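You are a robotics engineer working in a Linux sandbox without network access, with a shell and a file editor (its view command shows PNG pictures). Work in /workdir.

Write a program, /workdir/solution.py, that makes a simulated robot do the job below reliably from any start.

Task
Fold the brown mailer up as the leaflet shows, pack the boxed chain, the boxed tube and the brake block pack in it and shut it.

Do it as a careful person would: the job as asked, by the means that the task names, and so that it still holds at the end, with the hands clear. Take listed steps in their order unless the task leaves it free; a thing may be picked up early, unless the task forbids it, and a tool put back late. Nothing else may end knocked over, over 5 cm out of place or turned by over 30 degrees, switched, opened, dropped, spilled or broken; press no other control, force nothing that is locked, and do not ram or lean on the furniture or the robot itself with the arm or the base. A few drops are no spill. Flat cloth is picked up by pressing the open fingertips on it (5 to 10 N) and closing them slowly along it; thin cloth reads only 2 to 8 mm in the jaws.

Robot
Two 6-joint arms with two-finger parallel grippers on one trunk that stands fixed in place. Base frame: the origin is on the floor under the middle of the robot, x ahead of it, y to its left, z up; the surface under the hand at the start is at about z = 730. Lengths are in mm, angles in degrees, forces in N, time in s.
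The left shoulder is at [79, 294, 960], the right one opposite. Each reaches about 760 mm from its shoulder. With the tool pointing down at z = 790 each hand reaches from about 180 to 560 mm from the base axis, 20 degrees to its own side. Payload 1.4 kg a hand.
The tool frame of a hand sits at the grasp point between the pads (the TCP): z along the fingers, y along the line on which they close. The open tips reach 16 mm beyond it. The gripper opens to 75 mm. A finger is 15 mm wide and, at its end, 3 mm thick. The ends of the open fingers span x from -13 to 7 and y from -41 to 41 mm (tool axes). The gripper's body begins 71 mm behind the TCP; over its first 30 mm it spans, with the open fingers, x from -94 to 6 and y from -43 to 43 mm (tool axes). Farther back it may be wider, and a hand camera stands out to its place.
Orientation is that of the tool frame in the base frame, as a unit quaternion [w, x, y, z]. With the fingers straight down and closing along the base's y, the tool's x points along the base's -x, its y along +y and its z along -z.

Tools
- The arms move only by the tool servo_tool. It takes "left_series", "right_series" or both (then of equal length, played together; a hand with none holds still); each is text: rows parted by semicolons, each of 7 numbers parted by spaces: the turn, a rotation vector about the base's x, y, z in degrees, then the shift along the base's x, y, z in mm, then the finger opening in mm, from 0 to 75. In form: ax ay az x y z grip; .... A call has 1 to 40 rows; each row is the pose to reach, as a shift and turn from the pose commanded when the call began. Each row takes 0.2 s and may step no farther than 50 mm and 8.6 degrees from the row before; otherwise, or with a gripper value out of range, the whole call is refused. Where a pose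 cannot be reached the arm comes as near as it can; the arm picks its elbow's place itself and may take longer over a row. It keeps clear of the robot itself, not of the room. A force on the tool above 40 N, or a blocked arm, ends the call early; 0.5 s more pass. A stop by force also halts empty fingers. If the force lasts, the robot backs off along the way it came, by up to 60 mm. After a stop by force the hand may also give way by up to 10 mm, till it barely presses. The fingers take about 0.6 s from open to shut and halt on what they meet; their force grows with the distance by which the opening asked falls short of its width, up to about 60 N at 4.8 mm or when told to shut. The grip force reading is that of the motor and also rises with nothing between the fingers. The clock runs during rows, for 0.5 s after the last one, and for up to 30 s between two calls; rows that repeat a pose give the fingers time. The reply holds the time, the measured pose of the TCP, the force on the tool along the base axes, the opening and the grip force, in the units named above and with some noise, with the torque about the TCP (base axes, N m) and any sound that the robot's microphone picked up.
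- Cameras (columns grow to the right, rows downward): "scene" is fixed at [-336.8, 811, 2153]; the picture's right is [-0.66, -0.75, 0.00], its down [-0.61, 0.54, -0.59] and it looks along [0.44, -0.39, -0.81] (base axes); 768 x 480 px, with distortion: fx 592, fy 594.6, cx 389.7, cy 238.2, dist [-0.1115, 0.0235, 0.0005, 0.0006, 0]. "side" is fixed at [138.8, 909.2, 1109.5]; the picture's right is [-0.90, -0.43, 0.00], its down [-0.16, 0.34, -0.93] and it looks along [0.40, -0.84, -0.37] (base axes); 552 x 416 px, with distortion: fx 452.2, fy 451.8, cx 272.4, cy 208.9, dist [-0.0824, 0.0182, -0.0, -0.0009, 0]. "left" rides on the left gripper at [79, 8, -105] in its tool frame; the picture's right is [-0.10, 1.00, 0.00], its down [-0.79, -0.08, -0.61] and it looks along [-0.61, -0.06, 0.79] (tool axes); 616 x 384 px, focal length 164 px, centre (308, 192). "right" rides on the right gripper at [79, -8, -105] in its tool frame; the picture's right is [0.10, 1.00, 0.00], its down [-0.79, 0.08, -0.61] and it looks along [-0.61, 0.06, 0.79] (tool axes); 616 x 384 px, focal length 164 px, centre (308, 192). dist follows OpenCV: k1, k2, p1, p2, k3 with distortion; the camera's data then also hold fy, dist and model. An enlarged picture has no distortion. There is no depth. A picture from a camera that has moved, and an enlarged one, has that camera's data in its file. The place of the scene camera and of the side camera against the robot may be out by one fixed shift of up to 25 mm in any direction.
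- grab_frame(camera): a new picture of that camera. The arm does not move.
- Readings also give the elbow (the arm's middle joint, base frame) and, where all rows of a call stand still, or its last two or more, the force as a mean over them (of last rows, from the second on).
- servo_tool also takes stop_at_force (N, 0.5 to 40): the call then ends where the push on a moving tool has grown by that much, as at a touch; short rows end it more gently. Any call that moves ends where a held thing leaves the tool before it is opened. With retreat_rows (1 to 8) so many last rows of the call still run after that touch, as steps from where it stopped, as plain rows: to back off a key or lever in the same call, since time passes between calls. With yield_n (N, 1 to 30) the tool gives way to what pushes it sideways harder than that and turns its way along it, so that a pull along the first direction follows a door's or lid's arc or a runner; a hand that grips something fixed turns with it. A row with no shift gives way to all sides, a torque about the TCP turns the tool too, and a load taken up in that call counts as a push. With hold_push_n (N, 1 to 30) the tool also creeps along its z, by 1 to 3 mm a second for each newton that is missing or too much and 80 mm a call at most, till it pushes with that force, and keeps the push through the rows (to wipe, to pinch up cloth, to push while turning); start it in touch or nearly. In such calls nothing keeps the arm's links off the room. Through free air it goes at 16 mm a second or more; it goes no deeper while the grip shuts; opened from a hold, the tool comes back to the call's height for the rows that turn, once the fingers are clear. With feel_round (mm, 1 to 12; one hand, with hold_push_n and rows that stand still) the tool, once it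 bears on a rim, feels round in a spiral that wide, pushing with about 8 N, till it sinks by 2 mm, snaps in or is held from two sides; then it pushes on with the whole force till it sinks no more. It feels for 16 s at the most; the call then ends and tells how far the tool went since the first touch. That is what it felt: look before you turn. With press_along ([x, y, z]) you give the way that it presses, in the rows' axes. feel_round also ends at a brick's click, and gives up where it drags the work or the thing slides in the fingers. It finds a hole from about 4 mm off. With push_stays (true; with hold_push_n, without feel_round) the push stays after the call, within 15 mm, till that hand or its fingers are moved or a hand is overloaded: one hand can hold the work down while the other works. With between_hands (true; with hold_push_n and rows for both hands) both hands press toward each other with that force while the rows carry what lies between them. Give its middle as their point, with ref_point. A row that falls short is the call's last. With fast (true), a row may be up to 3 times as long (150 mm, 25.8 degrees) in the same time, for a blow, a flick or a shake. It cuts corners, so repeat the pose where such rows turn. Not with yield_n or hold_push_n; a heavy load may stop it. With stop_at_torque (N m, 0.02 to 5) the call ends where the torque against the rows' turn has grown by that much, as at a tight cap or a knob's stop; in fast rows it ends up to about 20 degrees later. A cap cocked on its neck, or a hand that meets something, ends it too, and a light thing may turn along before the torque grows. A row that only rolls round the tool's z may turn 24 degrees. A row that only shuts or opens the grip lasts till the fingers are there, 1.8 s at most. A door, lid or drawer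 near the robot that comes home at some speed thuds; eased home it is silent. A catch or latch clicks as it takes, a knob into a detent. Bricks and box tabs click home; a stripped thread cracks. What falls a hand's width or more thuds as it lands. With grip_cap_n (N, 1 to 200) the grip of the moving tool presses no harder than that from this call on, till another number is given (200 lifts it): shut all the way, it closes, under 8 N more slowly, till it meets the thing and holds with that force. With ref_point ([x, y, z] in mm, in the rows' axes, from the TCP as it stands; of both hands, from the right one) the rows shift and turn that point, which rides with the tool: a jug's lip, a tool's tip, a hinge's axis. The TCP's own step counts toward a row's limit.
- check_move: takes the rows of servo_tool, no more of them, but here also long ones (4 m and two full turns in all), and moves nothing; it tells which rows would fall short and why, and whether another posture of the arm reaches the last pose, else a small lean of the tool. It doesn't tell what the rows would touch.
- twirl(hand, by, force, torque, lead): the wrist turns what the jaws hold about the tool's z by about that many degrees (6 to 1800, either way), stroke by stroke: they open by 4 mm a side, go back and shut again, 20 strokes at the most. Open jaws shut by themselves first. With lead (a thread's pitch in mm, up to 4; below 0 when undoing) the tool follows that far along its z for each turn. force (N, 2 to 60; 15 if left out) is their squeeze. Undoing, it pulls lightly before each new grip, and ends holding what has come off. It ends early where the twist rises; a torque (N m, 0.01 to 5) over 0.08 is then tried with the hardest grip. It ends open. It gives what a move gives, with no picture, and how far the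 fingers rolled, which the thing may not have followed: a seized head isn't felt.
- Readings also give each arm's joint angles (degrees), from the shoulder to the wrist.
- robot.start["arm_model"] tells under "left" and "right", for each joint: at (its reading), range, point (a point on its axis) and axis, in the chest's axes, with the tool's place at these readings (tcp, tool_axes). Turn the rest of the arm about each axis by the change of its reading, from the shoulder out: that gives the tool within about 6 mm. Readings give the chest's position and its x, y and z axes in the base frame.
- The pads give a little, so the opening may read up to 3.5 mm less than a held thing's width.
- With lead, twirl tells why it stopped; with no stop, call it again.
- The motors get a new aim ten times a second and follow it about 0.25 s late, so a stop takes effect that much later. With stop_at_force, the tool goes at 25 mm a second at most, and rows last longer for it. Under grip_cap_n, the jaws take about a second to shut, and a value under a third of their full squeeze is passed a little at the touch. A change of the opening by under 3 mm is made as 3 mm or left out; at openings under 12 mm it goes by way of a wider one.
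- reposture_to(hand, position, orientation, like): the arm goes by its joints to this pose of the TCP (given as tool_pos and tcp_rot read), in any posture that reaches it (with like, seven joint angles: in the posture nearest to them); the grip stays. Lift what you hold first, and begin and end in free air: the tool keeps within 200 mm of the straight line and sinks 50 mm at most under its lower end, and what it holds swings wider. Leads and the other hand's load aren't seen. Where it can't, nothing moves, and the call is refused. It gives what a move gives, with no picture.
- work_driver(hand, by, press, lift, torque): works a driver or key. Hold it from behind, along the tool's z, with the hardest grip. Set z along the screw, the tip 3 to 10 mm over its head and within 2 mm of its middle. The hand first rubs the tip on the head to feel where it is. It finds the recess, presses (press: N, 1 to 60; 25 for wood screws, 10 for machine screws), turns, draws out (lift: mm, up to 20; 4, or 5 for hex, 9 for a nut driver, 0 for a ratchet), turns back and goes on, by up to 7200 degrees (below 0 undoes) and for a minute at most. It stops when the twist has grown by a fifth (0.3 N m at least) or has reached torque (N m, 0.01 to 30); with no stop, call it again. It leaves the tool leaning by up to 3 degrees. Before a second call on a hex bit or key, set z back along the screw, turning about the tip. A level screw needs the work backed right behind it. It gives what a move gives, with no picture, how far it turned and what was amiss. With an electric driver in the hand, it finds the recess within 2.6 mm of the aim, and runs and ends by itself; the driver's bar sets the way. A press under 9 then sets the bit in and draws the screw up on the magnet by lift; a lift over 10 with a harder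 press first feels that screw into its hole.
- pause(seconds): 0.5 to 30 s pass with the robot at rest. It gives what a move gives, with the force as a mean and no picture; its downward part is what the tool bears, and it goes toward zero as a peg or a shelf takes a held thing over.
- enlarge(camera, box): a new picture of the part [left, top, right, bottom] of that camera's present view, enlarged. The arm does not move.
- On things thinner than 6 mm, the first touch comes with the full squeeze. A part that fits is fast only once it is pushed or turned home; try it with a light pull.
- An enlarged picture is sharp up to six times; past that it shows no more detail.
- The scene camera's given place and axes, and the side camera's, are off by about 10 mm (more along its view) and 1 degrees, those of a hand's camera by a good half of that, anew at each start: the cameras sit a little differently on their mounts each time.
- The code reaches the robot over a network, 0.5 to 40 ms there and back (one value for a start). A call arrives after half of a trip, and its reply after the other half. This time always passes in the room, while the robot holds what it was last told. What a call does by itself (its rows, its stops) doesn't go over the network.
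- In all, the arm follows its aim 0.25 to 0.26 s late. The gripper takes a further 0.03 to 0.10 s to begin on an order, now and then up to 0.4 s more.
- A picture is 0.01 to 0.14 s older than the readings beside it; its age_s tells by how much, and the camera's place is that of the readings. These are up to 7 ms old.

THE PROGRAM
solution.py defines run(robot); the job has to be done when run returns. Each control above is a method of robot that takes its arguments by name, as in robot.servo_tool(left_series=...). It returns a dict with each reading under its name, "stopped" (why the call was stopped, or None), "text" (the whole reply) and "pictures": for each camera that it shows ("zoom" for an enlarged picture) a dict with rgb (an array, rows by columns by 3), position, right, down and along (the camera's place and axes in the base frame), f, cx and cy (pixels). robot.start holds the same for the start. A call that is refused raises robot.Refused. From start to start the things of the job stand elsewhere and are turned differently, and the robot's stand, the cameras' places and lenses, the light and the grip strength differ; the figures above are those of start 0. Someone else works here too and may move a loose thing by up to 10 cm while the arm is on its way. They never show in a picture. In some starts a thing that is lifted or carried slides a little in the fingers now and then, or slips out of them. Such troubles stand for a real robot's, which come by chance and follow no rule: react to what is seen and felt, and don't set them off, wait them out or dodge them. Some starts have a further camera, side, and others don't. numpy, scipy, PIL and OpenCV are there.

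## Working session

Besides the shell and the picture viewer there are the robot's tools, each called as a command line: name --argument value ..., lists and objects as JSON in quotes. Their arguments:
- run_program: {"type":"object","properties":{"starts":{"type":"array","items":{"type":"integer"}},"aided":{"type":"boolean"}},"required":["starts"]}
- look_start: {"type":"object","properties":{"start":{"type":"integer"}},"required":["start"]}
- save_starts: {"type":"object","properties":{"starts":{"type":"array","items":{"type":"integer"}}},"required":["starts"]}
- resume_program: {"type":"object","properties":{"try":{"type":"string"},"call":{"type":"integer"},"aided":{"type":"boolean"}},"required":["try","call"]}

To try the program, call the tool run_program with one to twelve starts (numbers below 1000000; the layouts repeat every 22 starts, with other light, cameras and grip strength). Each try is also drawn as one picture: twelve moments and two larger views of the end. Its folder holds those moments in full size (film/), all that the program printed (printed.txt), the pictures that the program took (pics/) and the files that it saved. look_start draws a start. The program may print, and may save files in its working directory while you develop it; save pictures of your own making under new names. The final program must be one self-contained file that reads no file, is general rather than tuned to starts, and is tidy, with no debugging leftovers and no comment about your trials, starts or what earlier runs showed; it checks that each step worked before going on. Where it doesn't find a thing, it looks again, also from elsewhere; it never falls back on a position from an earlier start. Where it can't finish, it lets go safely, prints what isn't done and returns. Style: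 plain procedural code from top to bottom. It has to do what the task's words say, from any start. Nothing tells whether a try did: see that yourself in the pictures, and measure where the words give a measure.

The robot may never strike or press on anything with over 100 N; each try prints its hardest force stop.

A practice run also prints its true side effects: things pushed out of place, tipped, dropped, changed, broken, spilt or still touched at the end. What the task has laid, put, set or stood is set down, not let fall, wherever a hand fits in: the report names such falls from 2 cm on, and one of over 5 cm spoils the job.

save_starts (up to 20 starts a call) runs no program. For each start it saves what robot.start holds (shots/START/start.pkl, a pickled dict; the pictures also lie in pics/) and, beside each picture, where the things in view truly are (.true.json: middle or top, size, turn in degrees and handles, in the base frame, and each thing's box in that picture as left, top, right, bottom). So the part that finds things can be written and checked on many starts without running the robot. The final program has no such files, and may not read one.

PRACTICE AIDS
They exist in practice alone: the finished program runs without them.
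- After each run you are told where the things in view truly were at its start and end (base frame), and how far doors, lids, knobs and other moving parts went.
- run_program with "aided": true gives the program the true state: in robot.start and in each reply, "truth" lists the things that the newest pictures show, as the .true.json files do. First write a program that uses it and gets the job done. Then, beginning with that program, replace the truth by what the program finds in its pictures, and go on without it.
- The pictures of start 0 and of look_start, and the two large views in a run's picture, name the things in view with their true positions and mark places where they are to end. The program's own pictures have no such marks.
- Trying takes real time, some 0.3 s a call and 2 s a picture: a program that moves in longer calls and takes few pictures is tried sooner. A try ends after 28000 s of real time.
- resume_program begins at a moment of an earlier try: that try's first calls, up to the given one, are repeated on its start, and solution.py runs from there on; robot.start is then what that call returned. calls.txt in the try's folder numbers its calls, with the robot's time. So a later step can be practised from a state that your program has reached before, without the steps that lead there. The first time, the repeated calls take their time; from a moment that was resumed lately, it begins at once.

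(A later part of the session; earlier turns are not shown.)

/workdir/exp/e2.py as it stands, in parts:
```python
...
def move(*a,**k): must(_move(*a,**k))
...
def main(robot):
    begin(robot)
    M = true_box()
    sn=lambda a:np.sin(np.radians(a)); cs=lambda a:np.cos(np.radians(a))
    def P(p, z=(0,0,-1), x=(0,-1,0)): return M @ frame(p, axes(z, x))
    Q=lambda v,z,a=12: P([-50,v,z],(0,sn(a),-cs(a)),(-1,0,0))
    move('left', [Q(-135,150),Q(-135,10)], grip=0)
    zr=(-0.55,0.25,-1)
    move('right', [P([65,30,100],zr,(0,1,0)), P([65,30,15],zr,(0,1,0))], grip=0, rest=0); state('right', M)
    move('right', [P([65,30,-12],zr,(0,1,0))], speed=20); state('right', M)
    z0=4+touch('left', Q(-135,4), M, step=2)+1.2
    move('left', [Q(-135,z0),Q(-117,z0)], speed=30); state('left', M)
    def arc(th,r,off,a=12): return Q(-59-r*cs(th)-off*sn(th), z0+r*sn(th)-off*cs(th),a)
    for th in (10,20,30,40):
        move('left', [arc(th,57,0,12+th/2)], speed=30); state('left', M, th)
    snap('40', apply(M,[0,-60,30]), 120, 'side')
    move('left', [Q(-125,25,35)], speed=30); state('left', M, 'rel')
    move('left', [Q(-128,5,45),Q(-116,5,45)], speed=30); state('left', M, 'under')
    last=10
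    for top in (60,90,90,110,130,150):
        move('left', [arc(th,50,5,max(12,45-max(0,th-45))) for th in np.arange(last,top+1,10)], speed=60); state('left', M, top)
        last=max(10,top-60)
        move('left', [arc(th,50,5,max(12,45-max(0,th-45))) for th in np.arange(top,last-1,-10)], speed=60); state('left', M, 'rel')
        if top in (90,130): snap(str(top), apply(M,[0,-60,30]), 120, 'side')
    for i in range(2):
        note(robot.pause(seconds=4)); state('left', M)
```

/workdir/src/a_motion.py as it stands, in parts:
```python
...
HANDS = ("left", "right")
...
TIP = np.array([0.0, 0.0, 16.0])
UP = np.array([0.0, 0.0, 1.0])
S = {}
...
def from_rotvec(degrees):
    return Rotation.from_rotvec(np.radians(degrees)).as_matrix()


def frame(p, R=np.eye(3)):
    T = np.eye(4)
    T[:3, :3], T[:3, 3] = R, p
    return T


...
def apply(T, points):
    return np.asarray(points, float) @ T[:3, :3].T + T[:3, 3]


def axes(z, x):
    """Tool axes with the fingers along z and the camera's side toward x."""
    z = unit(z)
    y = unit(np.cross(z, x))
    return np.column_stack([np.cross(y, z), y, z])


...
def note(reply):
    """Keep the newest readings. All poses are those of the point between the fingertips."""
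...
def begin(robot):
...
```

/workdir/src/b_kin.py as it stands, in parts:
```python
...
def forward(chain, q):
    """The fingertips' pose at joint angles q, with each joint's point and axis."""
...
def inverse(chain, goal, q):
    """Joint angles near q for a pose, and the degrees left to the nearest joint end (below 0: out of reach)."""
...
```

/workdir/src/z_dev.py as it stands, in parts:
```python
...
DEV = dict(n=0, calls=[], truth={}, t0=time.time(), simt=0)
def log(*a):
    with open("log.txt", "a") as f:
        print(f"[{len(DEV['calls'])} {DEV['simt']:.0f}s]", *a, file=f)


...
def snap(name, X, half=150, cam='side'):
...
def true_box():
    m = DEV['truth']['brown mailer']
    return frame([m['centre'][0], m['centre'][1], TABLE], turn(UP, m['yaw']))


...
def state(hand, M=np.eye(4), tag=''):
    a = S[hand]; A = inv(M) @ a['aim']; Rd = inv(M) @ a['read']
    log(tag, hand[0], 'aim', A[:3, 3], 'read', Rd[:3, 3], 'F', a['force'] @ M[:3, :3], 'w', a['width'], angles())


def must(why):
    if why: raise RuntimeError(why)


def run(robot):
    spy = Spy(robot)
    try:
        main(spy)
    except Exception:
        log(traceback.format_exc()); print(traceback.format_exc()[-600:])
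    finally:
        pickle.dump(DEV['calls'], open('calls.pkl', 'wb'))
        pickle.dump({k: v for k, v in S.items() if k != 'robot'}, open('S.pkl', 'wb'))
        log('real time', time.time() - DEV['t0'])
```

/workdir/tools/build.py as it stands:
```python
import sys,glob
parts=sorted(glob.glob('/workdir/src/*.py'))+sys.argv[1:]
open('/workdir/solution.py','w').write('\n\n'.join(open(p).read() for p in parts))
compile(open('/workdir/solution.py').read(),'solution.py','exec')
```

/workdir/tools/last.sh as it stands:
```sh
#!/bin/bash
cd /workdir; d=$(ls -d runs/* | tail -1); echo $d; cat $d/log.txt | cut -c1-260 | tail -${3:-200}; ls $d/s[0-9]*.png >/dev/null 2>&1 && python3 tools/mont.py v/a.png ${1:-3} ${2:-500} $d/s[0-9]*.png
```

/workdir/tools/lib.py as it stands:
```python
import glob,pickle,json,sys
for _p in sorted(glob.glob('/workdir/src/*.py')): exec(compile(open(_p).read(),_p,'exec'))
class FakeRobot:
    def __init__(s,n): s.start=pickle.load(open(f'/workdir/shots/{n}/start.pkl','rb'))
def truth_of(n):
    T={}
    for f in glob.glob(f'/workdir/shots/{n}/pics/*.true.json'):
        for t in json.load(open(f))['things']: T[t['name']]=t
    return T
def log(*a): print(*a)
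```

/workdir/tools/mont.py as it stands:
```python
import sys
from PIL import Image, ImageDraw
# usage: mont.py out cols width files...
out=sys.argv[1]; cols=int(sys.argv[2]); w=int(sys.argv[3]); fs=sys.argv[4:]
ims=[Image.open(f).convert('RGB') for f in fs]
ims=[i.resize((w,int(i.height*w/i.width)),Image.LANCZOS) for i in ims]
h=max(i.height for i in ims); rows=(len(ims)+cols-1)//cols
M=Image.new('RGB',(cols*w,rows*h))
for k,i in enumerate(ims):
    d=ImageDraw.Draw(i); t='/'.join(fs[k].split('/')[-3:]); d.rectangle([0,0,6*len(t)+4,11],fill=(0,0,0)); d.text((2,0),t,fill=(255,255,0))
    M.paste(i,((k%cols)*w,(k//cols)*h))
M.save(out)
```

run_program --starts '[16]' --aided true

```text
start 16: the program ran to its end; ended at 22 s after 15 calls; force stops 1, the hardest at 40 N; side effects: spares mailer is still touched; picture: runs/008_start16/film.png
truly, at the start (base frame, mm): brown mailer middle [445.0, 162.0, 731.0], turned -106.0 degrees; boxed chain middle [477.0, -334.0, 749.0], turned -146.0 degrees; brown mailer inside top [449.0, 161.0, 733.0], turned -106.0 degrees; boxed tube middle [521.0, -403.0, 755.0], turned -149.0 degrees; brake block pack middle [436.0, -270.0, 748.0], turned -147.0 degrees; bicycle spares board middle [478.0, -335.0, 734.0], turned -147.0 degrees; brown mailer right front ear middle [327.0, 70.0, 731.0], turned to -0.0 degrees (shut 90.0, open 0.0); brown mailer front wall middle [360.0, 187.0, 731.0], turned to 0.0 degrees (shut 90.0, open 0.0); brown mailer right inner wall middle [391.0, -26.0, 731.0], turned to 0.0 degrees (shut 90.0, open 0.0); brown mailer right outer wall middle [410.0, 38.0, 731.0], turned to -0.0 degrees (shut 90.0, open 0.0); brown mailer right wall top middle [400.0, 6.0, 731.0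], turned to 0.0 degrees (shut 90.0, open 0.0); brown mailer right back ear middle [497.0, 21.0, 731.0], turned to 0.0 degrees (shut 90.0, open 0.0); brown mailer left front ear middle [394.0, 303.0, 731.0], turned to -0.0 degrees (shut 90.0, open 0.0); brown mailer back wall middle [532.0, 137.0, 731.0], turned to -0.0 degrees (shut 90.0, open 0.0); brown mailer left outer wall middle [481.0, 286.0, 731.0], turned to -0.0 degrees (shut 90.0, open 0.0); brown mailer right lid wing middle [587.0, 8.0, 731.0], turned to 0.0 degrees (shut 90.0, open 0.0)
truly, at the end (base frame, mm): brown mailer middle [462.0, 175.0, 731.0], turned -106.0 degrees; boxed chain middle [477.0, -334.0, 749.0], turned -146.0 degrees; brown mailer inside top [466.0, 174.0, 733.0], turned -106.0 degrees; boxed tube middle [521.0, -403.0, 755.0], turned -149.0 degrees; brake block pack middle [436.0, -270.0, 748.0], turned -147.0 degrees; brown mailer right outer wall middle [427.0, 51.0, 732.0], turned to 0.0 degrees (shut 90.0, open 0.0); brown mailer right back ear middle [514.0, 35.0, 732.0], turned to 0.0 degrees (shut 90.0, open 0.0); brown mailer front wall middle [377.0, 200.0, 732.0], turned to 0.0 degrees (shut 90.0, open 0.0); brown mailer right wall top middle [418.0, 19.0, 732.0], turned to -0.0 degrees (shut 90.0, open 0.0); brown mailer back wall middle [549.0, 151.0, 732.0], turned to 0.0 degrees (shut 90.0, open 0.0); brown mailer left front ear middle [411.0, 316.0, 732.0], turned to 0.0 degrees (shut 90.0, open 0.0); brown mailer right inner wall middle [409.0, -13.0, 732.0], turned to -0.0 degrees (shut 90.0, open 0.0); brown mailer right front ear middle [344.0, 83.0, 732.0], turned to 0.0 degrees (shut 90.0, open 0.0); brown mailer right lid wing middle [604.0, 21.0, 732.0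], turned to 0.0 degrees (shut 90.0, open 0.0); brown mailer lid middle [633.0, 127.0, 732.0], turned to -0.0 degrees (shut 90.0, open 0.0); brown mailer left outer wall middle [498.0, 299.0, 732.0], turned to 0.0 degrees (shut 90.0, open 0.0)
truly, parts that move: brown mailer right front ear turns from 90 (shut) to 0 (open) degrees: -0 at the start, -0 to -0 on the way, 0 at the end; brown mailer front wall turns from 90 (shut) to 0 (open) degrees: 0 at the start, 0 to 0 on the way, 0 at the end; brown mailer right inner wall turns from 90 (shut) to 0 (open) degrees: 0 at the start, 0 to 0 on the way, -0 at the end; brown mailer right outer wall turns from 90 (shut) to 0 (open) degrees: -0 at the start, -0 to -0 on the way, 0 at the end; brown mailer right wall top turns from 90 (shut) to 0 (open) degrees: 0 at the start, 0 to 0 on the way, -0 at the end; brown mailer right back ear turns from 90 (shut) to 0 (open) degrees: 0 at the start, 0 to 0 on the way, 0 at the end; brown mailer left front ear turns from 90 (shut) to 0 (open) degrees: -0 at the start, -0 to -0 on the way, 0 at the end; brown mailer back wall turns from 90 (shut) to 0 (open) degrees: -0 at the start, -0 to -0 on the way, 0 at the end
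 ~~~~^^^^^
  File "solution.py", line 266, in main
    move('left', [Q(-128,5,45),Q(-116,5,45)], speed=30); state('left', M, 'under')
    ~~~~^^^^^^^^^^^^^^^^^^^^^^^^^^^^^^^^^^^^^^^^^^^^^^^
  File "solution.py", line 241, in move
    def move(*a,**k): must(_move(*a,**k))
                      ~~~~^^^^^^^^^^^^^^^
  File "solution.py", line 225, in must
    if why: raise RuntimeError(why)
            ^^^^^^^^^^^^^^^^^^^^^^^
RuntimeError: stopped in row 4 (left hand): the force on the tool passed its limit at 40 N (the readings are from after the stop); the commanded pose is now the measured one
```

```bash
/workdir/tools/last.sh 4 400
```

```text
runs/008_start16
[2 9s]  r aim [65. 30. 15.] read [70.2 29.4 14.7] F [ 0.2 -0.1  3.2] w 0.0 M445,162,731,-106,t0 
[3 11s]  r aim [ 65.  30. -12.] read [52.  41.   8.8] F [ 6.  -3.7 15.2] w 0.0 M461,174,731,-106,t0 
[7 14s] touch l aim [ -50. -135.   -2.] read [ -50.7 -136.8   -0.3] F [ 0.7 -5.7 13.8] w 0.0 M461,174,731,-106,t0 
[8 15s]  l aim [ -50.  -117.     0.9] read [ -51.1 -114.6    2. ] F [ 0.7 -4.1  3.1] w 0.0 M461,175,731,-106,t0 
[9 16s] 10 l aim [ -50.  -115.1   10.8] read [ -51.2 -120.4    8.8] F [ 0.5  3.6 -4.6] w 0.0 M461,175,731,-106,t0 
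[10 17s] 20 l aim [ -50.  -112.6   20.4] read [ -49.8 -117.5   17.7] F [-1.1  2.7 -3.3] w 0.0 M461,175,731,-106,t0 
[11 18s] 30 l aim [ -50.  -108.4   29.4] read [ -48.7 -112.2   26.5] F [-0.1  3.7 -4.5] w 0.0 M461,175,731,-106,t0 
[12 19s] 40 l aim [ -50.  -102.7   37.6] read [ -49.  -107.4   34. ] F [ 1.1  4.2 -4.5] w 0.0 M461,175,731,-106,t0 
[14 21s] rel l aim [ -50. -125.   25.] read [ -48.8 -128.    23.1] F [-0.6  0.8  5.6] w 0.0 M461,175,731,-106,t0 
[15 22s] STOPPED stopped in row 4 (left hand): the force on the tool passed its limit at 40 N (the readings are from after the stop); the commanded pose is now the measured one
[15 22s] Traceback (most recent call last):
  File "solution.py", line 231, in run
    main(spy)
    ~~~~^^^^^
  File "solution.py", line 266, in main
    move('left', [Q(-128,5,45),Q(-116,5,45)], speed=30); state('left', M, 'under')
    ~~~~^^^^^^^^^^^^^^^^^^^^^^^^^^^^^^^^^^^^^^^^^^^^^^^
  File "solution.py", line 241, in move
    def move(*a,**k): must(_move(*a,**k))
                      ~~~~^^^^^^^^^^^^^^^
  File "solution.py", line 225, in must
    if why: raise RuntimeError(why)
            ^^^^^^^^^^^^^^^^^^^^^^^
RuntimeError: stopped in row 4 (left hand): the force on the tool passed its limit at 40 N (the readings are from after the stop); the commanded pose is now the measured one

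[15 22s] real time 25.434162616729736
```

```bash
cd /workdir; cat > tools/t2.py <<'EOF'
from lib import *
import sys
D={h:[] for h in HANDS}
for run,st in [('004_start10',10),('005_start10',10),('006_start10',10),('008_start16',16)]:
    begin(FakeRobot(st))
    for h in HANDS:
        S[h]['aim']=frame((S[h]['read']@frame(-TIP))[:3,3],np.diag([-1.,1,-1]))@frame(TIP)
    C=pickle.load(open(f'/workdir/runs/{run}/calls.pkl','rb'))
    bad=set()
    for name,kw,r in C:
        if name!='servo_tool': continue
        note(r)
        for h in HANDS:
            if h+'_series' in kw:
                v=np.array(kw[h+'_series'].split(';')[-1].split(),float)
                A=S[h]['aim']@frame(-TIP)
                S[h]['aim']=frame(A[:3,3]+v[3:6],from_rotvec(v[:3])@A[:3,:3])@frame(TIP)
                if r['stopped'] or any('out of reach' in k for k in r): bad.add(h)
                if h in bad: continue
                ch=S[h]['chain']; q=S[h]['joints']
                qa,_=inverse(ch,S[h]['aim'],q)
                T,P,A=forward(ch,q); tcp=(T@frame(-TIP))[:3,3]
                tau=np.cross(A,tcp-P)@np.array(r[h+'_force'])/1000+A@np.array(r[h+'_torque'])
                D[h].append(np.r_[q-qa,tau,st])
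                if np.abs(r[h+'_force']).max()>9: print(run,h[0],'dq',np.round(q-qa,2).tolist(),'tau',np.round(tau,2).tolist())
X=np.array(D['left']+D['right'])
for j in range(6):
    k=np.polyfit(X[:,6+j],np.radians(X[:,j]),1); print(j,1/k[0],np.degrees(k[1]),np.std(np.degrees(np.polyval(k,X[:,6+j]))-X[:,j]), np.percentile(np.abs(X[:,6+j]),[25,50,65]).round(3).tolist())
EOF
cd tools; python3 t2.py
```

```text
004_start10 l dq [-0.19, -0.5, 0.38, 0.27, 0.5, -0.12] tau [-0.48, -1.27, 0.59, 0.91, -0.32, 0.07]
004_start10 l dq [-0.49, -0.96, 0.22, 1.19, -0.1, -0.12] tau [-2.36, -4.23, -1.32, 0.88, -0.48, 0.12]
004_start10 l dq [-0.96, -1.22, 0.1, 2.7, 1.87, -1.68] tau [-5.19, -5.92, -2.52, 0.68, 0.78, -0.43]
005_start10 r dq [-0.28, -0.8, 0.25, 0.54, -0.75, -0.94] tau [-0.37, -3.04, 0.02, 1.42, -0.4, -0.03]
005_start10 r dq [-0.28, -0.99, 0.23, 0.76, -0.85, -0.94] tau [-0.44, -3.48, -0.35, 1.31, -0.4, -0.02]
005_start10 r dq [-0.37, -0.99, 0.22, 0.97, -1.04, -0.94] tau [-0.73, -4.64, -0.67, 1.55, -0.51, -0.04]
005_start10 r dq [-0.37, -1.08, -0.09, 1.57, -1.04, -0.94] tau [-1.01, -5.03, -0.75, 1.64, -0.49, -0.1]
005_start10 r dq [-0.47, -1.18, -0.11, 1.69, -1.34, -0.94] tau [-1.56, -6.58, -2.97, 0.48, -0.52, 0.01]
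005_start10 r dq [-0.47, -1.27, -0.12, 1.9, -1.44, -0.94] tau [-1.79, -5.83, -0.91, 1.89, -0.45, -0.12]
005_start10 l dq [0.12, -0.73, 0.76, -0.41, 0.19, 0.44] tau [-0.26, -1.39, 0.57, 0.96, -0.57, 0.14]
005_start10 l dq [-0.25, -0.48, 0.78, -0.52, 0.76, -0.91] tau [-2.19, -1.14, -1.31, -0.43, 0.81, -0.28]
005_start10 l dq [-0.41, -0.76, 0.73, 0.18, 1.6, -1.13] tau [-3.37, -2.82, -1.42, 0.02, 0.81, -0.4]
005_start10 l dq [-0.31, -0.56, 0.71, -0.17, 2.18, -1.18] tau [-3.35, -2.4, -1.31, -0.06, 0.97, -0.4]
005_start10 l dq [-0.14, -0.36, 0.77, -0.44, 2.86, -1.37] tau [-2.28, -0.46, -0.41, -0.18, 1.21, -0.47]
006_start10 r dq [-0.57, -1.57, 0.06, 1.91, -1.34, -0.84] tau [-2.25, -7.85, -2.5, 1.4, -0.48, -0.12]
006_start10 l dq [0.14, -0.9, 0.37, 0.33, 0.63, -0.01] tau [0.0, -2.19, -0.95, 0.41, -0.26, 0.05]
006_start10 l dq [0.15, -0.93, 0.4, 0.29, 0.34, 0.12] tau [-0.27, -2.62, -1.01, 0.52, -0.29, 0.08]
006_start10 l dq [-0.15, -0.85, 0.48, 1.76, 4.51, -2.38] tau [-2.47, -3.23, -1.25, 0.62, 1.26, -0.48]
006_start10 l dq [0.16, -0.84, 0.91, -0.47, 0.38, 0.86] tau [-0.44, -1.82, 0.15, 0.71, -0.54, 0.1]
006_start10 l dq [-0.22, -0.5, 0.98, 0.02, 4.01, -1.63] tau [-2.42, 0.03, -0.96, -0.63, 1.58, -0.44]
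008_start16 r dq [-0.19, -1.1, -0.44, -2.43, 0.95, -0.74] tau [0.15, -6.63, -2.31, -0.88, 0.48, -0.07]
008_start16 l dq [0.09, -0.33, -0.64, 2.01, 0.3, -0.26] tau [0.02, -2.04, 0.62, 0.85, 0.38, 0.18]
0 394.09639932058707 0.03494534570186676 0.17728167645264148 [0.152, 0.309, 0.469]
1 393.19031751178136 -0.3819882453185176 0.27001728186931173 [0.357, 0.612, 0.79]
2 348.7925270352083 0.4442649556779902 0.47618904631583264 [0.394, 0.62, 0.86]
3 159.10410040777282 -0.026381595396157392 1.162036142619972 [0.238, 0.517, 0.662]
4 50.54902715567113 0.48214927909329947 0.7202624954108562 [0.194, 0.373, 0.476]
5 19.90556694713987 -0.25487405416497305 0.47858064421972657 [0.05, 0.112, 0.172]
```

```bash
cd /workdir; cat >> src/b_kin.py <<'EOF'


STIFFNESS = np.array([300.0, 300.0, 300.0, 22.0, 20.0, 14.0])


def pushing(hand, T, force):
    """The pose to command so that the soft joints leave the fingertips at T, exerting this force."""
    chain = S[hand]["chain"]
    q, _ = inverse(chain, T, S[hand]["joints"])
    _, points, directions = forward(chain, q)
    torque = np.cross(directions, T[:3, 3] - points) @ force / 1000
    return forward(chain, q + np.degrees(torque / STIFFNESS))[0]
EOF
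python3 - <<'EOF'
s=open('exp/e2.py').read()
s=s.replace("move('right', [P([65,30,-12],zr,(0,1,0))], speed=20); state('right', M)",
"""move('right', [P([65,30,0],zr,(0,1,0))], speed=20); state('right', M)
    T0=S['right']['read'].copy()
    for f in (5,10,15,20):
        move('right', [pushing('right',T0,-f*UP)], speed=40); state('right', M, f)
    M=true_box()""")
s=s.replace("Q(-128,5,45),Q(-116,5,45)","Q(-128,9,45),Q(-116,9,45)")
open('exp/e2.py','w').write(s)
s=open('src/z_dev.py').read()
s=s.replace("log(traceback.format_exc()); print(traceback.format_exc()[-600:])","log('\\n'.join(l for l in traceback.format_exc().splitlines()[3:] if not set(l) <= set(' ~^')))")
open('src/z_dev.py','w').write(s)
EOF
python3 tools/build.py exp/e2.py
```

```text
(no output)
```

run_program --starts '[16]' --aided true

```text
start 16: the program ran to its end; ended at 26 s after 19 calls; force stops 1, the hardest at 54 N; side effects: spares mailer is still touched; picture: runs/009_start16/film.png
truly, at the start (base frame, mm): brown mailer middle [445.0, 162.0, 731.0], turned -106.0 degrees; boxed chain middle [477.0, -334.0, 749.0], turned -146.0 degrees; brown mailer inside top [449.0, 161.0, 733.0], turned -106.0 degrees; boxed tube middle [521.0, -403.0, 755.0], turned -149.0 degrees; brake block pack middle [436.0, -270.0, 748.0], turned -147.0 degrees; bicycle spares board middle [478.0, -335.0, 734.0], turned -147.0 degrees; brown mailer right front ear middle [327.0, 70.0, 731.0], turned to -0.0 degrees (shut 90.0, open 0.0); brown mailer front wall middle [360.0, 187.0, 731.0], turned to 0.0 degrees (shut 90.0, open 0.0); brown mailer right inner wall middle [391.0, -26.0, 731.0], turned to 0.0 degrees (shut 90.0, open 0.0); brown mailer right outer wall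 middle [410.0, 38.0, 731.0], turned to -0.0 degrees (shut 90.0, open 0.0); brown mailer right wall top middle [400.0, 6.0, 731.0], turned to 0.0 degrees (shut 90.0, open 0.0); brown mailer right back ear middle [497.0, 21.0, 731.0], turned to 0.0 degrees (shut 90.0, open 0.0); brown mailer left front ear middle [394.0, 303.0, 731.0], turned to -0.0 degrees (shut 90.0, open 0.0); brown mailer back wall middle [532.0, 137.0, 731.0], turned to -0.0 degrees (shut 90.0, open 0.0); brown mailer left outer wall middle [481.0, 286.0, 731.0], turned to -0.0 degrees (shut 90.0, open 0.0); brown mailer right lid wing middle [587.0, 8.0, 731.0], turned to 0.0 degrees (shut 90.0, open 0.0)
truly, at the end (base frame, mm): brown mailer middle [454.0, 169.0, 731.0], turned -106.0 degrees; boxed chain middle [477.0, -334.0, 749.0], turned -146.0 degrees; brown mailer inside top [458.0, 168.0, 733.0], turned -106.0 degrees; boxed tube middle [521.0, -403.0, 755.0], turned -149.0 degrees; brake block pack middle [436.0, -270.0, 748.0], turned -147.0 degrees; brown mailer right outer wall middle [419.0, 45.0, 732.0], turned to 0.0 degrees (shut 90.0, open 0.0); brown mailer right back ear middle [506.0, 28.0, 732.0], turned to 0.0 degrees (shut 90.0, open 0.0); brown mailer front wall middle [368.0, 194.0, 732.0], turned to 0.0 degrees (shut 90.0, open 0.0); brown mailer right wall top middle [409.0, 13.0, 732.0], turned to -0.0 degrees (shut 90.0, open 0.0); brown mailer left front ear middle [403.0, 310.0, 732.0], turned to 0.0 degrees (shut 90.0, open 0.0); brown mailer back wall middle [540.0, 145.0, 732.0], turned to 0.0 degrees (shut 90.0, open 0.0); brown mailer right inner wall middle [400.0, -19.0, 732.0], turned to -0.0 degrees (shut 90.0, open 0.0); brown mailer right front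 ear middle [336.0, 77.0, 732.0], turned to 0.0 degrees (shut 90.0, open 0.0); brown mailer right lid wing middle [596.0, 15.0, 732.0], turned to 0.0 degrees (shut 90.0, open 0.0); brown mailer left outer wall middle [490.0, 293.0, 732.0], turned to 0.0 degrees (shut 90.0, open 0.0); brown mailer lid middle [625.0, 120.0, 732.0], turned to -0.0 degrees (shut 90.0, open 0.0)
truly, parts that move: brown mailer right front ear turns from 90 (shut) to 0 (open) degrees: -0 at the start, -0 to -0 on the way, 0 at the end; brown mailer front wall turns from 90 (shut) to 0 (open) degrees: 0 at the start, 0 to 0 on the way, 0 at the end; brown mailer right inner wall turns from 90 (shut) to 0 (open) degrees: 0 at the start, 0 to 0 on the way, -0 at the end; brown mailer right outer wall turns from 90 (shut) to 0 (open) degrees: -0 at the start, -0 to -0 on the way, 0 at the end; brown mailer right wall top turns from 90 (shut) to 0 (open) degrees: 0 at the start, 0 to 0 on the way, -0 at the end; brown mailer right back ear turns from 90 (shut) to 0 (open) degrees: 0 at the start, 0 to 0 on the way, 0 at the end; brown mailer left front ear turns from 90 (shut) to 0 (open) degrees: -0 at the start, -0 to -0 on the way, 0 at the end; brown mailer back wall turns from 90 (shut) to 0 (open) degrees: -0 at the start, -0 to -0 on the way, 0 at the end
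```

```bash
/workdir/tools/last.sh 4 400
```

```text
runs/009_start16
[2 9s]  r aim [65. 30. 15.] read [70.6 28.6 14.3] F [ 0.6 -0.2  3.1] w 0.0 M445,162,731,-106,t0 
[3 11s]  r aim [65. 30.  0.] read [60.4 34.4 10. ] F [ 4.6 -2.1  9.5] w 0.0 M452,168,731,-106,t0 
[4 11s] 5 r aim [70.2 28.1 -2.3] read [59.9 34.1 10.1] F [ 0.6 -0.2  7.7] w 0.0 M453,168,731,-106,t0 
[5 12s] 10 r aim [ 80.5  21.6 -14. ] read [61.  34.   8.4] F [ 5.5 -3.6 11.5] w 0.0 M453,168,731,-106,t0 
[6 14s] 15 r aim [ 91.1  15.  -25.1] read [62.5 32.7  5.9] F [ 2.8 -2.5 17.7] w 0.0 M453,168,731,-106,t0 
[7 15s] 20 r aim [102.1   8.1 -35.6] read [63.4 32.5  4.1] F [ 7.  -5.6 23.8] w 0.0 M453,168,731,-106,t0 
[11 18s] touch l aim [ -50. -135.   -2.] read [ -51.  -137.6   -0.3] F [ 1.8 -4.4 14.1] w 0.0 M453,168,731,-106,t0 
[12 19s]  l aim [ -50.  -117.     0.9] read [ -50.7 -124.8    1.7] F [ 2.5 -6.7 10.9] w 0.0 M453,168,731,-106,t0 
[13 20s] 10 l aim [ -50.  -115.1   10.8] read [ -50.1 -120.8    8.6] F [ 0.1  3.2 -3.9] w 0.0 M453,168,731,-106,t0 
[14 21s] 20 l aim [ -50.  -112.6   20.4] read [ -50.3 -117.4   17.4] F [ 0.3  4.3 -3.4] w 0.0 M453,168,731,-106,t0 
[15 22s] 30 l aim [ -50.  -108.4   29.4] read [ -49.  -111.3   27.2] F [-0.5  3.8 -3.3] w 0.0 M453,168,731,-106,t0 
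[16 23s] 40 l aim [ -50.  -102.7   37.6] read [ -49.2 -107.1   34.1] F [ 0.   5.  -4.4] w 0.0 M453,168,731,-106,t0 
[18 24s] rel l aim [ -50. -125.   25.] read [ -49.1 -129.2   22.5] F [ 0.2 -0.2  4.6] w 0.0 M453,168,731,-106,t0 
[19 26s] STOPPED stopped in row 4 (left hand): the force on the tool passed its limit at 54 N (the readings are from after the stop); the commanded pose is now the measured one
[19 26s]   File "solution.py", line 282, in main
    move('left', [Q(-128,9,45),Q(-116,9,45)], speed=30); state('left', M, 'under')
  File "solution.py", line 253, in move
    def move(*a,**k): must(_move(*a,**k))
  File "solution.py", line 237, in must
    if why: raise RuntimeError(why)
RuntimeError: stopped in row 4 (left hand): the force on the tool passed its limit at 54 N (the readings are from after the stop); the commanded pose is now the measured one
[19 26s] real time 34.42384195327759
```

```bash
cd /workdir; ls runs/009_start16/film; python3 -c "
import pickle
C=pickle.load(open('runs/009_start16/calls.pkl','rb'))
print(C[-1][1]);print(C[-1][2]['text'][:400]); print(C[-2][2]['text'][:300])
"; python3 -c "
from PIL import Image
i=Image.open('runs/009_start16/film.png');print(i.size)"
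```

```text
00_0s.png
01_0s.png
02_9s.png
03_9s.png
04_15s.png
05_15s.png
06_20s.png
07_20s.png
08_26s.png
09_26s.png
10_26s.png
11_26s.png
{'left_series': '-0.92 -3.20 0.00 -1.68 0.48 -5.89 0.00;-1.84 -6.41 0.00 -3.33 0.95 -11.82 0.00;-2.76 -9.61 -0.00 -4.94 1.42 -17.79 0.00;-2.76 -9.61 -0.00 0.83 -0.24 -17.79 0.00;-2.76 -9.61 -0.00 6.60 -1.89 -17.79 0.00'}
time: 25.5
left_tool_pos: [323.6, 259.0, 749.8]
left_tcp_rot: [0.256, 0.757, 0.567, 0.202]
left_force: [-1.2, -0.2, -1.5]
left_torque: [-0.03, -0.07, 0.0]
left_width: 0.0
left_grasp_force: 0.0
left_joint angles: [20.5, 30.2, 0.0, 171.7, -59.7, 93.5, -87.0]
left_elbow: [203.1, 247.1, 1187.9]
right_tool_pos: [457.4, 88.8, 753.9]
right_tcp_rot: [-0.244, 0.942, -0.165, 0.159]
right_force: [-1.4, -1.0,
time: 24.3
left_tool_pos: [333.8, 253.3, 765.8]
left_tcp_rot: [0.232, 0.766, 0.574, 0.173]
left_force: [-0.2, -0.1, 4.6]
left_torque: [0.01, 0.08, -0.05]
left_width: 0.0
left_grasp_force: 42.9
left_joint angles: [19.9, 16.3, 0.0, 166.2, -36.0, 91.9, -86.9]
left_elbow: [147.9, 268.1, 1213.0]
right_to
(1280, 1000)
```

View /workdir/runs/009_start16/film.png

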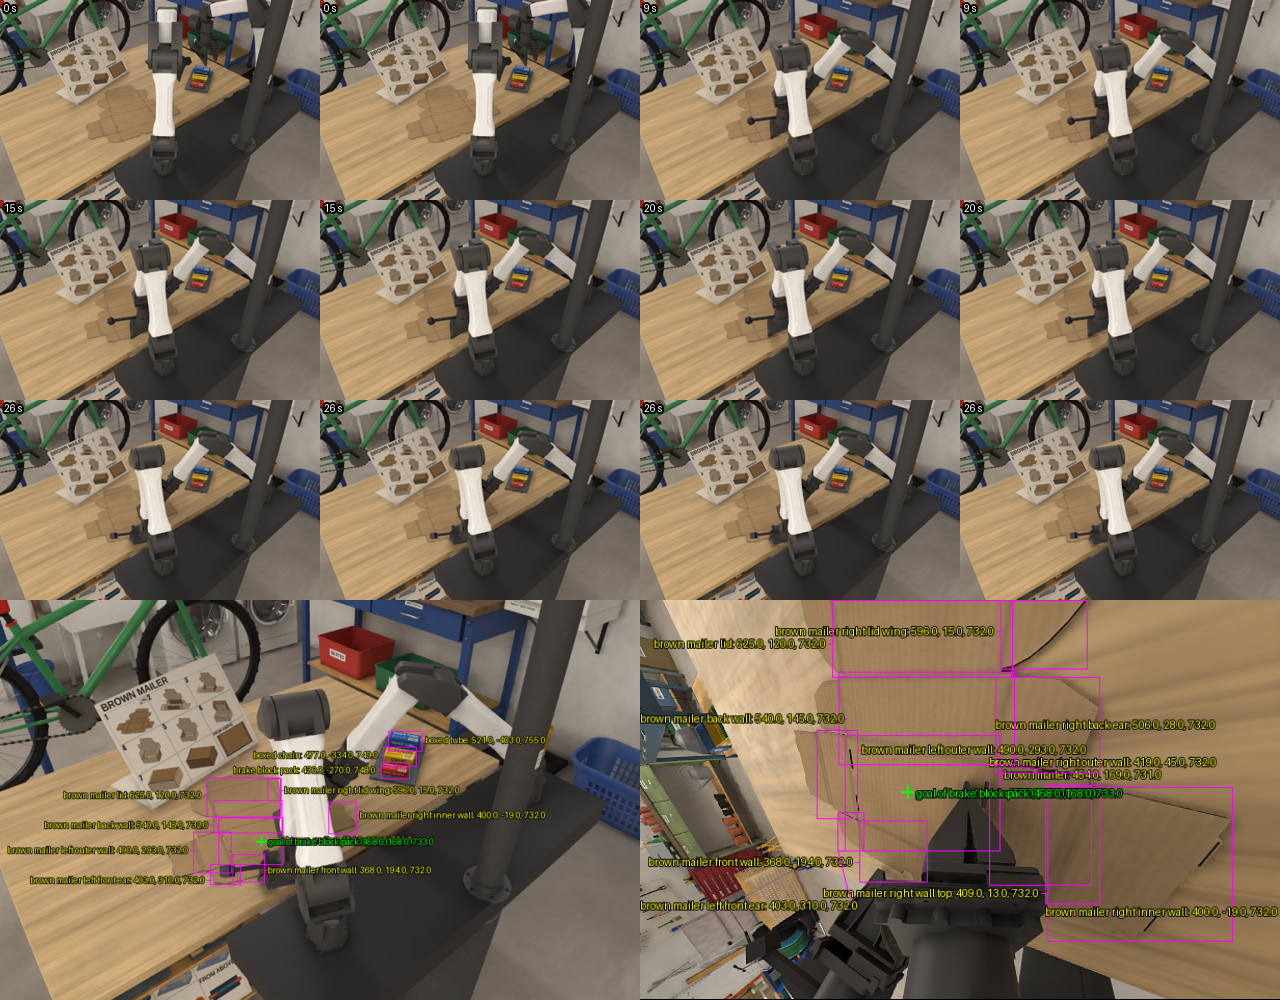

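```bash
cd /workdir; cat > exp/common.py <<'EOF'
_move=move
def move(*a,**k): must(_move(*a,**k))
sn=lambda a:np.sin(np.radians(a)); cs=lambda a:np.cos(np.radians(a))
def touch(hand, T, M, step=1.5, verbose=False):
    f0=None
    for i in range(14):
        move(hand, [frame(-UP*step*i) @ T])
        f=S[hand]['force'][2]
        if verbose: state(hand, M, 'touching')
        if f0 is None: f0=f
        if f > f0+3.5: break
    state(hand, M, 'touch')
    return S[hand]['read'][2,3]-T[2,3]+0.15*(f-f0)
def hold(hand, T, M, f=18):
    move(hand, [frame(UP*20)@T])
    dz=touch(hand, frame(UP*15)@T, M, 2.5)
    T0=S[hand]['read'].copy()
    move(hand, [pushing(hand,T0,-f*UP)], speed=60); state(hand, M, 'hold')
EOF
cat > exp/e2.py <<'EOF'
def main(robot):
    begin(robot)
    M = true_box()
    def P(p, z=(0,0,-1), x=(0,-1,0)): return M @ frame(p, axes(z, x))
    Q=lambda v,z,a=8: P([-50,v,z],(0,sn(a),-cs(a)),(-1,0,0))
    move('left', [Q(-135,150),Q(-135,10)], grip=0)
    hold('right', P([65,30,0],(-0.55,0.25,-1),(0,1,0)), M)
    M=true_box()
    z0=6+touch('left', Q(-128,6), M, step=1.2, verbose=True)+1.2
    move('left', [Q(-128,z0+0.5)], speed=30); state('left', M)
    move('left', [Q(-120,z0+0.3)], speed=30); state('left', M)
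    move('left', [Q(-112,z0)], speed=30); state('left', M)
    def arc(th,r,off,a=8): return Q(-59-r*cs(th)-off*sn(th), z0+r*sn(th)-off*cs(th),a)
    for th in (10,20,30,40):
        move('left', [arc(th,52,0)], speed=30); state('left', M, th)
    snap('40', apply(M,[0,-60,30]), 120, 'side')
    move('left', [Q(-128,25)], speed=30); state('left', M, 'rel')
    move('left', [Q(-128,z0+3),Q(-116,z0+3)], speed=30); state('left', M, 'under')
    last=10
    for top in (60,90,90,110,130,150):
        move('left', [arc(th,50,3) for th in np.arange(last,top+1,10)], speed=60); state('left', M, top)
        last=max(10,top-60)
        move('left', [arc(th,50,5) for th in np.arange(top,last-1,-10)], speed=60); state('left', M, 'rel')
        if top in (90,130): snap(str(top), apply(M,[0,-60,30]), 120, 'side')
    for i in range(2):
        note(robot.pause(seconds=4)); state('left', M)
EOF
python3 tools/build.py exp/common.py exp/e2.py
```

```text
(no output)
```

run_program --starts '[16]' --aided true

```text
start 16: the program ran to its end; ended at 63 s after 43 calls; force stops 0; side effects: spares mailer right side is still touched; picture: runs/010_start16/film.png
truly, at the start (base frame, mm): brown mailer middle [445.0, 162.0, 731.0], turned -106.0 degrees; boxed chain middle [477.0, -334.0, 749.0], turned -146.0 degrees; brown mailer inside top [449.0, 161.0, 733.0], turned -106.0 degrees; boxed tube middle [521.0, -403.0, 755.0], turned -149.0 degrees; brake block pack middle [436.0, -270.0, 748.0], turned -147.0 degrees; bicycle spares board middle [478.0, -335.0, 734.0], turned -147.0 degrees; brown mailer right front ear middle [327.0, 70.0, 731.0], turned to -0.0 degrees (shut 90.0, open 0.0); brown mailer front wall middle [360.0, 187.0, 731.0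], turned to 0.0 degrees (shut 90.0, open 0.0); brown mailer right inner wall middle [391.0, -26.0, 731.0], turned to 0.0 degrees (shut 90.0, open 0.0); brown mailer right outer wall middle [410.0, 38.0, 731.0], turned to -0.0 degrees (shut 90.0, open 0.0); brown mailer right wall top middle [400.0, 6.0, 731.0], turned to 0.0 degrees (shut 90.0, open 0.0); brown mailer right back ear middle [497.0, 21.0, 731.0], turned to 0.0 degrees (shut 90.0, open 0.0); brown mailer left front ear middle [394.0, 303.0, 731.0], turned to -0.0 degrees (shut 90.0, open 0.0); brown mailer back wall middle [532.0, 137.0, 731.0], turned to -0.0 degrees (shut 90.0, open 0.0); brown mailer left outer wall middle [481.0, 286.0, 731.0], turned to -0.0 degrees (shut 90.0, open 0.0); brown mailer right lid wing middle [587.0, 8.0, 731.0], turned to 0.0 degrees (shut 90.0, open 0.0)
truly, at the end (base frame, mm): brown mailer middle [470.0, 189.0, 732.0], turned -103.0 degrees; boxed chain middle [477.0, -334.0, 749.0], turned -146.0 degrees; brown mailer inside top [474.0, 188.0, 733.0], turned -103.0 degrees; boxed tube middle [521.0, -403.0, 755.0], turned -149.0 degrees; brake block pack middle [436.0, -270.0, 748.0], turned -147.0 degrees; brown mailer right outer wall middle [441.0, 64.0, 731.0], turned to -0.0 degrees (shut 90.0, open 0.0); brown mailer right wall top middle [433.0, 31.0, 731.0], turned to 0.2 degrees (shut 90.0, open 0.0); brown mailer right back ear middle [528.0, 51.0, 732.0], turned to 0.1 degrees (shut 90.0, open 0.0); brown mailer front wall middle [383.0, 210.0, 732.0], turned to 0.0 degrees (shut 90.0, open 0.0); brown mailer left front ear middle [412.0, 327.0, 732.0], turned to -0.0 degrees (shut 90.0, open 0.0); brown mailer right inner wall middle [425.0, -2.0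, 732.0], turned to 0.0 degrees (shut 90.0, open 0.0); brown mailer right front ear middle [357.0, 91.0, 732.0], turned to 0.0 degrees (shut 90.0, open 0.0); brown mailer left outer wall middle [500.0, 315.0, 732.0], turned to -0.0 degrees (shut 90.0, open 0.0); brown mailer back wall middle [557.0, 169.0, 732.0], turned to 0.0 degrees (shut 90.0, open 0.0); brown mailer left wall top middle [508.0, 348.0, 732.0], turned to 0.0 degrees (shut 90.0, open 0.0); brown mailer right lid wing middle [619.0, 42.0, 732.0], turned to 0.0 degrees (shut 90.0, open 0.0)
truly, parts that move: brown mailer right front ear turns from 90 (shut) to 0 (open) degrees: -0 at the start, -0 to -0 on the way, 0 at the end; brown mailer front wall turns from 90 (shut) to 0 (open) degrees: 0 at the start, 0 to 0 on the way, 0 at the end; brown mailer right inner wall turns from 90 (shut) to 0 (open) degrees: 0 at the start, 0 to 0 on the way, 0 at the end; brown mailer right outer wall turns from 90 (shut) to 0 (open) degrees: -0 at the start, -0 to -0 on the way, -0 at the end; brown mailer right wall top turns from 90 (shut) to 0 (open) degrees: 0 at the start, 0 to 0.2 on the way, 0.2 at the end; brown mailer right back ear turns from 90 (shut) to 0 (open) degrees: 0 at the start, 0 to 0.1 on the way, 0.1 at the end; brown mailer left front ear turns from 90 (shut) to 0 (open) degrees: -0 at the start, -0 to -0 on the way, -0 at the end; brown mailer back wall turns from 90 (shut) to 0 (open) degrees: -0 at the start, -0 to -0 on the way, 0 at the end
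```

```bash
/workdir/tools/last.sh 4 400
```

```text
runs/010_start16
[7 12s] touch r aim [65. 30.  5.] read [60.3 44.1 25.4] F [ 7.7 -4.7 20.5] w 74.8 M469,188,732,-103,t0 
[8 14s] hold r aim [ 96.6  20.  -18. ] read [63.4 42.9 21.3] F [ 1.9 -5.3 23.4] w 74.2 M470,189,732,-103,t0 
[9 14s] touching l aim [ -50. -128.    6.] read [ -52.  -126.5    7.6] F [ 0.3 -2.9  2. ] w 0.0 M470,189,732,-103,t0 
[10 15s] touching l aim [ -50.  -128.     4.8] read [ -51.4 -127.8    6. ] F [ 0.1 -3.1  3.2] w 0.0 M470,189,732,-103,t0 
[11 16s] touching l aim [ -50.  -128.     3.6] read [ -51.8 -129.     4.8] F [ 0.2 -2.9  3.6] w 0.0 M470,189,732,-103,t0 
[12 17s] touching l aim [ -50.  -128.     2.4] read [ -51.5 -130.     2.9] F [ 0.  -2.9  3.4] w 0.0 M470,189,732,-103,t0 
[13 17s] touching l aim [ -50.  -128.     1.2] read [ -51.5 -129.9    2.7] F [ 0.1 -3.4  2.8] w 0.0 M470,189,732,-103,t0 
[14 18s] touching l aim [ -50. -128.    0.] read [ -51.8 -130.1    0.7] F [ 0.  -3.3  3.3] w 0.0 M470,189,732,-103,t0 
[15 19s] touching l aim [ -50.  -128.    -1.2] read [ -52.1 -130.4   -0.5] F [-0.1 -4.   5.3] w 0.0 M470,189,732,-103,t0 
[16 19s] touching l aim [ -50.  -128.    -2.4] read [ -52.1 -130.5   -0.8] F [ 0.2 -5.2 10.5] w 0.0 M470,189,732,-103,t0 
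[16 19s] touch l aim [ -50.  -128.    -2.4] read [ -52.1 -130.5   -0.8] F [ 0.2 -5.2 10.5] w 0.0 M470,189,732,-103,t0 
[17 20s]  l aim [ -50.  -128.     2.2] read [ -51.2 -128.9    1.3] F [ 0.4  1.9 -4.6] w 0.0 M470,189,732,-103,t0 
[18 21s]  l aim [ -50. -120.    2.] read [ -51.4 -118.6    3.5] F [ 0.5 -4.2  2.6] w 0.0 M470,189,732,-103,t0 
[19 22s]  l aim [ -50.  -112.     1.7] read [ -51.  -110.6    3.4] F [ 0.2 -3.9  2.5] w 0.0 M470,189,732,-103,t0 
[20 23s] 10 l aim [ -50.  -110.2   10.7] read [ -51.1 -109.5    9.7] F [ 0.6  0.2 -4.6] w 0.0 M470,189,732,-103,t0 
[21 24s] 20 l aim [ -50.  -107.9   19.5] read [ -51.6 -107.9   18.2] F [ 1.6 -0.1 -4.9] w 0.0 M470,189,732,-103,t0 
[22 25s] 30 l aim [ -50.  -104.    27.7] read [ -51.2 -103.7   26.3] F [ 0.2  0.9 -4. ] w 0.0 M470,189,732,-103,t0 
[23 26s] 40 l aim [-50.  -98.8  35.1] read [-51.2 -98.1  33.9] F [ 1.7  1.1 -4.6] w 0.0 M470,189,732,-103,t0 
[25 28s] rel l aim [ -50. -128.   25.] read [ -51.8 -130.8   24. ] F [ 0.9  5.6 -3.9] w 0.0 M470,189,732,-103,t0 
[26 29s] under l aim [ -50.  -116.     4.7] read [ -51.5 -115.9    5.7] F [-0.2 -4.   2.9] w 0.0 M470,189,732,-103,t0 
[27 31s] 60 l aim [-50.  -86.6  43.5] read [-51.  -84.4  43.7] F [ 0.2 -1.1 -2.1] w 0.0 M470,189,732,-103,t0 
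[28 33s] rel l aim [ -50.  -109.1    5.5] read [ -51.6 -111.6    6.8] F [-0.4 -0.6  2.6] w 0.0 M470,189,732,-103,t0 
[29 35s] 90 l aim [-50.  -62.   51.7] read [-51.4 -59.5  53. ] F [-0.3 -6.3  1. ] w 0.0 M470,189,732,-103,t0 
[30 37s] rel l aim [ -50.  -104.8   22.4] read [ -52.2 -107.4   23.9] F [ 1.  -0.4  2.3] w 0.0 M470,189,732,-103,t0 
[32 39s] 90 l aim [-50.  -62.   51.7] read [-51.3 -59.8  52.9] F [ 0.8 -4.6  0.9] w 0.0 M470,189,732,-103,t0 
[33 41s] rel l aim [ -50.  -104.8   22.4] read [ -51.1 -107.1   24. ] F [ 0.  -0.1  3.1] w 0.0 M470,189,732,-103,t0 
[35 43s] 110 l aim [-50.  -44.7  49.7] read [-51.3 -42.7  51. ] F [ 0.1 -5.9  2.4] w 0.0 M470,189,732,-103,t0 
[36 45s] rel l aim [-50.  -95.   36.8] read [-51.8 -99.1  36.6] F [-0.   5.3 -2.6] w 0.0 M470,189,732,-103,t0 
[37 48s] 130 l aim [-50.  -29.2  41.9] read [-50.8 -28.2  43.1] F [ 0.9 -6.   1.5] w 0.0 M470,189,732,-103,t0 
[38 49s] rel l aim [-50.  -80.8  47. ] read [-51.4 -85.3  45.7] F [ 0.   4.8 -2.6] w 0.0 M470,189,732,-103,t0 
[40 52s] 150 l aim [-50.  -17.2  29.3] read [-51.4 -19.3  30.2] F [-0.4 -5.4  1.3] w 0.0 M470,189,732,-103,t0 
[41 54s] rel l aim [-50.  -64.   51.7] read [-51.2 -66.6  50.4] F [ 0.   4.7 -2.8] w 0.0 M470,189,732,-103,t0 
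[42 58s]  l aim [-50.  -64.   51.7] read [-51.7 -66.5  50.3] F [-0.3  5.3 -1.6] w 0.0 M470,189,732,-103,t0 
[43 63s]  l aim [-50.  -64.   51.7] read [-51.7 -66.5  50.3] F [-0.   6.4 -3.3] w 0.0 M470,189,732,-103,t0 
[43 63s] real time 90.59934401512146
```

```bash
cd /workdir; cat > exp/e2.py <<'EOF'
def main(robot):
    begin(robot)
    M = true_box()
    def P(p, z=(0,0,-1), x=(0,-1,0)): return M @ frame(p, axes(z, x))
    Q=lambda v,z,a=8: P([-50,v,z],(0,sn(a),-cs(a)),(-1,0,0))
    S['left']['aim']=Q(-128,-2.4)
    z0=-1.2
    move('left', [Q(-128,z0),Q(-120,z0)], speed=30); state('left', M)
    move('left', [Q(-112,z0)], speed=30); state('left', M)
    def arc(th,r,off,a=8): return Q(-59-r*cs(th)-off*sn(th), z0+r*sn(th)-off*cs(th),a)
    for th in (10,20,30,40):
        move('left', [arc(th,52,0)], speed=30); state('left', M, th)
    assert DEV['truth']['front wall']['now']>3
    move('left', [Q(-128,25)], speed=30); state('left', M, 'rel')
    move('left', [Q(-128,z0+3),Q(-116,z0+3)], speed=30); state('left', M, 'under')
    last=10
    for top in (60,90,90,110,130,150):
        move('left', [arc(th,50,3) for th in np.arange(last,top+1,10)], speed=60); state('left', M, top)
        last=max(10,top-70)
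        move('left', [arc(th,50,5) for th in np.arange(top,last-1,-10)], speed=60); state('left', M, 'rel')
        if top in (90,130): snap(str(top), apply(M,[0,-60,30]), 120, 'side')
    for i in range(2):
        note(robot.pause(seconds=4)); state('left', M)
EOF
python3 tools/build.py exp/common.py exp/e2.py
```

```text
(no output)
```

resume_program --try "010_start16" --call 16 --aided true

```text
start 16: the program ran to its end; ended at 25 s after 6 calls; force stops 0; side effects: spares mailer right side is still touched; picture: runs/011_start16/film.png
truly, at the start (base frame, mm): brown mailer middle [445.0, 162.0, 731.0], turned -106.0 degrees; boxed chain middle [477.0, -334.0, 749.0], turned -146.0 degrees; brown mailer inside top [449.0, 161.0, 733.0], turned -106.0 degrees; boxed tube middle [521.0, -403.0, 755.0], turned -149.0 degrees; brake block pack middle [436.0, -270.0, 748.0], turned -147.0 degrees; bicycle spares board middle [478.0, -335.0, 734.0], turned -147.0 degrees; brown mailer right front ear middle [327.0, 70.0, 731.0], turned to -0.0 degrees (shut 90.0, open 0.0); brown mailer front wall middle [360.0, 187.0, 731.0], turned to 0.0 degrees (shut 90.0, open 0.0); brown mailer right inner wall middle [391.0, -26.0, 731.0], turned to 0.0 degrees (shut 90.0, open 0.0); brown mailer right outer wall middle [410.0, 38.0, 731.0], turned to -0.0 degrees (shut 90.0, open 0.0); brown mailer right wall top middle [400.0, 6.0, 731.0], turned to 0.0 degrees (shut 90.0, open 0.0); brown mailer right back ear middle [497.0, 21.0, 731.0], turned to 0.0 degrees (shut 90.0, open 0.0); brown mailer left front ear middle [394.0, 303.0, 731.0], turned to -0.0 degrees (shut 90.0, open 0.0); brown mailer back wall middle [532.0, 137.0,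 731.0], turned to -0.0 degrees (shut 90.0, open 0.0); brown mailer left outer wall middle [481.0, 286.0, 731.0], turned to -0.0 degrees (shut 90.0, open 0.0); brown mailer right lid wing middle [587.0, 8.0, 731.0], turned to 0.0 degrees (shut 90.0, open 0.0)
truly, at the end (base frame, mm): brown mailer middle [471.0, 189.0, 732.0], turned -104.0 degrees; boxed chain middle [477.0, -334.0, 749.0], turned -146.0 degrees; brown mailer inside top [475.0, 188.0, 733.0], turned -104.0 degrees; boxed tube middle [521.0, -403.0, 755.0], turned -149.0 degrees; brake block pack middle [436.0, -270.0, 748.0], turned -147.0 degrees; brown mailer right outer wall middle [441.0, 64.0, 731.0], turned to -0.0 degrees (shut 90.0, open 0.0); brown mailer front wall middle [385.0, 210.0, 732.0], turned to 0.1 degrees (shut 90.0, open 0.0); brown mailer right wall top middle [433.0, 31.0, 731.0], turned to 0.2 degrees (shut 90.0, open 0.0); brown mailer right back ear middle [528.0, 50.0, 732.0], turned to 0.1 degrees (shut 90.0, open 0.0); brown mailer left front ear middle [414.0, 328.0, 732.0], turned to -0.0 degrees (shut 90.0, open 0.0); brown mailer right inner wall middle [425.0, -1.0, 732.0], turned to 0.0 degrees (shut 90.0, open 0.0); brown mailer right front ear middle [357.0, 92.0, 732.0], turned to 0.0 degrees (shut 90.0, open 0.0); brown mailer back wall middle [559.0, 168.0, 732.0], turned to 0.0 degrees (shut 90.0, open 0.0); brown mailer left outer wall middle [502.0, 314.0, 732.0], turned to -0.0 degrees (shut 90.0, open 0.0); brown mailer left wall top middle [510.0, 347.0, 732.0], turned to 0.0 degrees (shut 90.0, open 0.0); brown mailer right lid wing middle [619.0, 40.0, 732.0], turned to 0.0 degrees (shut 90.0, open 0.0)
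truly, parts that move: brown mailer right front ear turns from 90 (shut) to 0 (open) degrees: -0 at the start, -0 to -0 on the way, 0 at the end; brown mailer front wall turns from 90 (shut) to 0 (open) degrees: 0 at the start, 0 to 0.1 on the way, 0.1 at the end; brown mailer right inner wall turns from 90 (shut) to 0 (open) degrees: 0 at the start, 0 to 0 on the way, 0 at the end; brown mailer right outer wall turns from 90 (shut) to 0 (open) degrees: -0 at the start, -0 to -0 on the way, -0 at the end; brown mailer right wall top turns from 90 (shut) to 0 (open) degrees: 0 at the start, 0 to 0.2 on the way, 0.2 at the end; brown mailer right back ear turns from 90 (shut) to 0 (open) degrees: 0 at the start, 0 to 0.1 on the way, 0.1 at the end; brown mailer left front ear turns from 90 (shut) to 0 (open) degrees: -0 at the start, -0 to -0 on the way, -0 at the end; brown mailer back wall turns from 90 (shut) to 0 (open) degrees: -0 at the start, -0 to -0 on the way, 0 at the end
```

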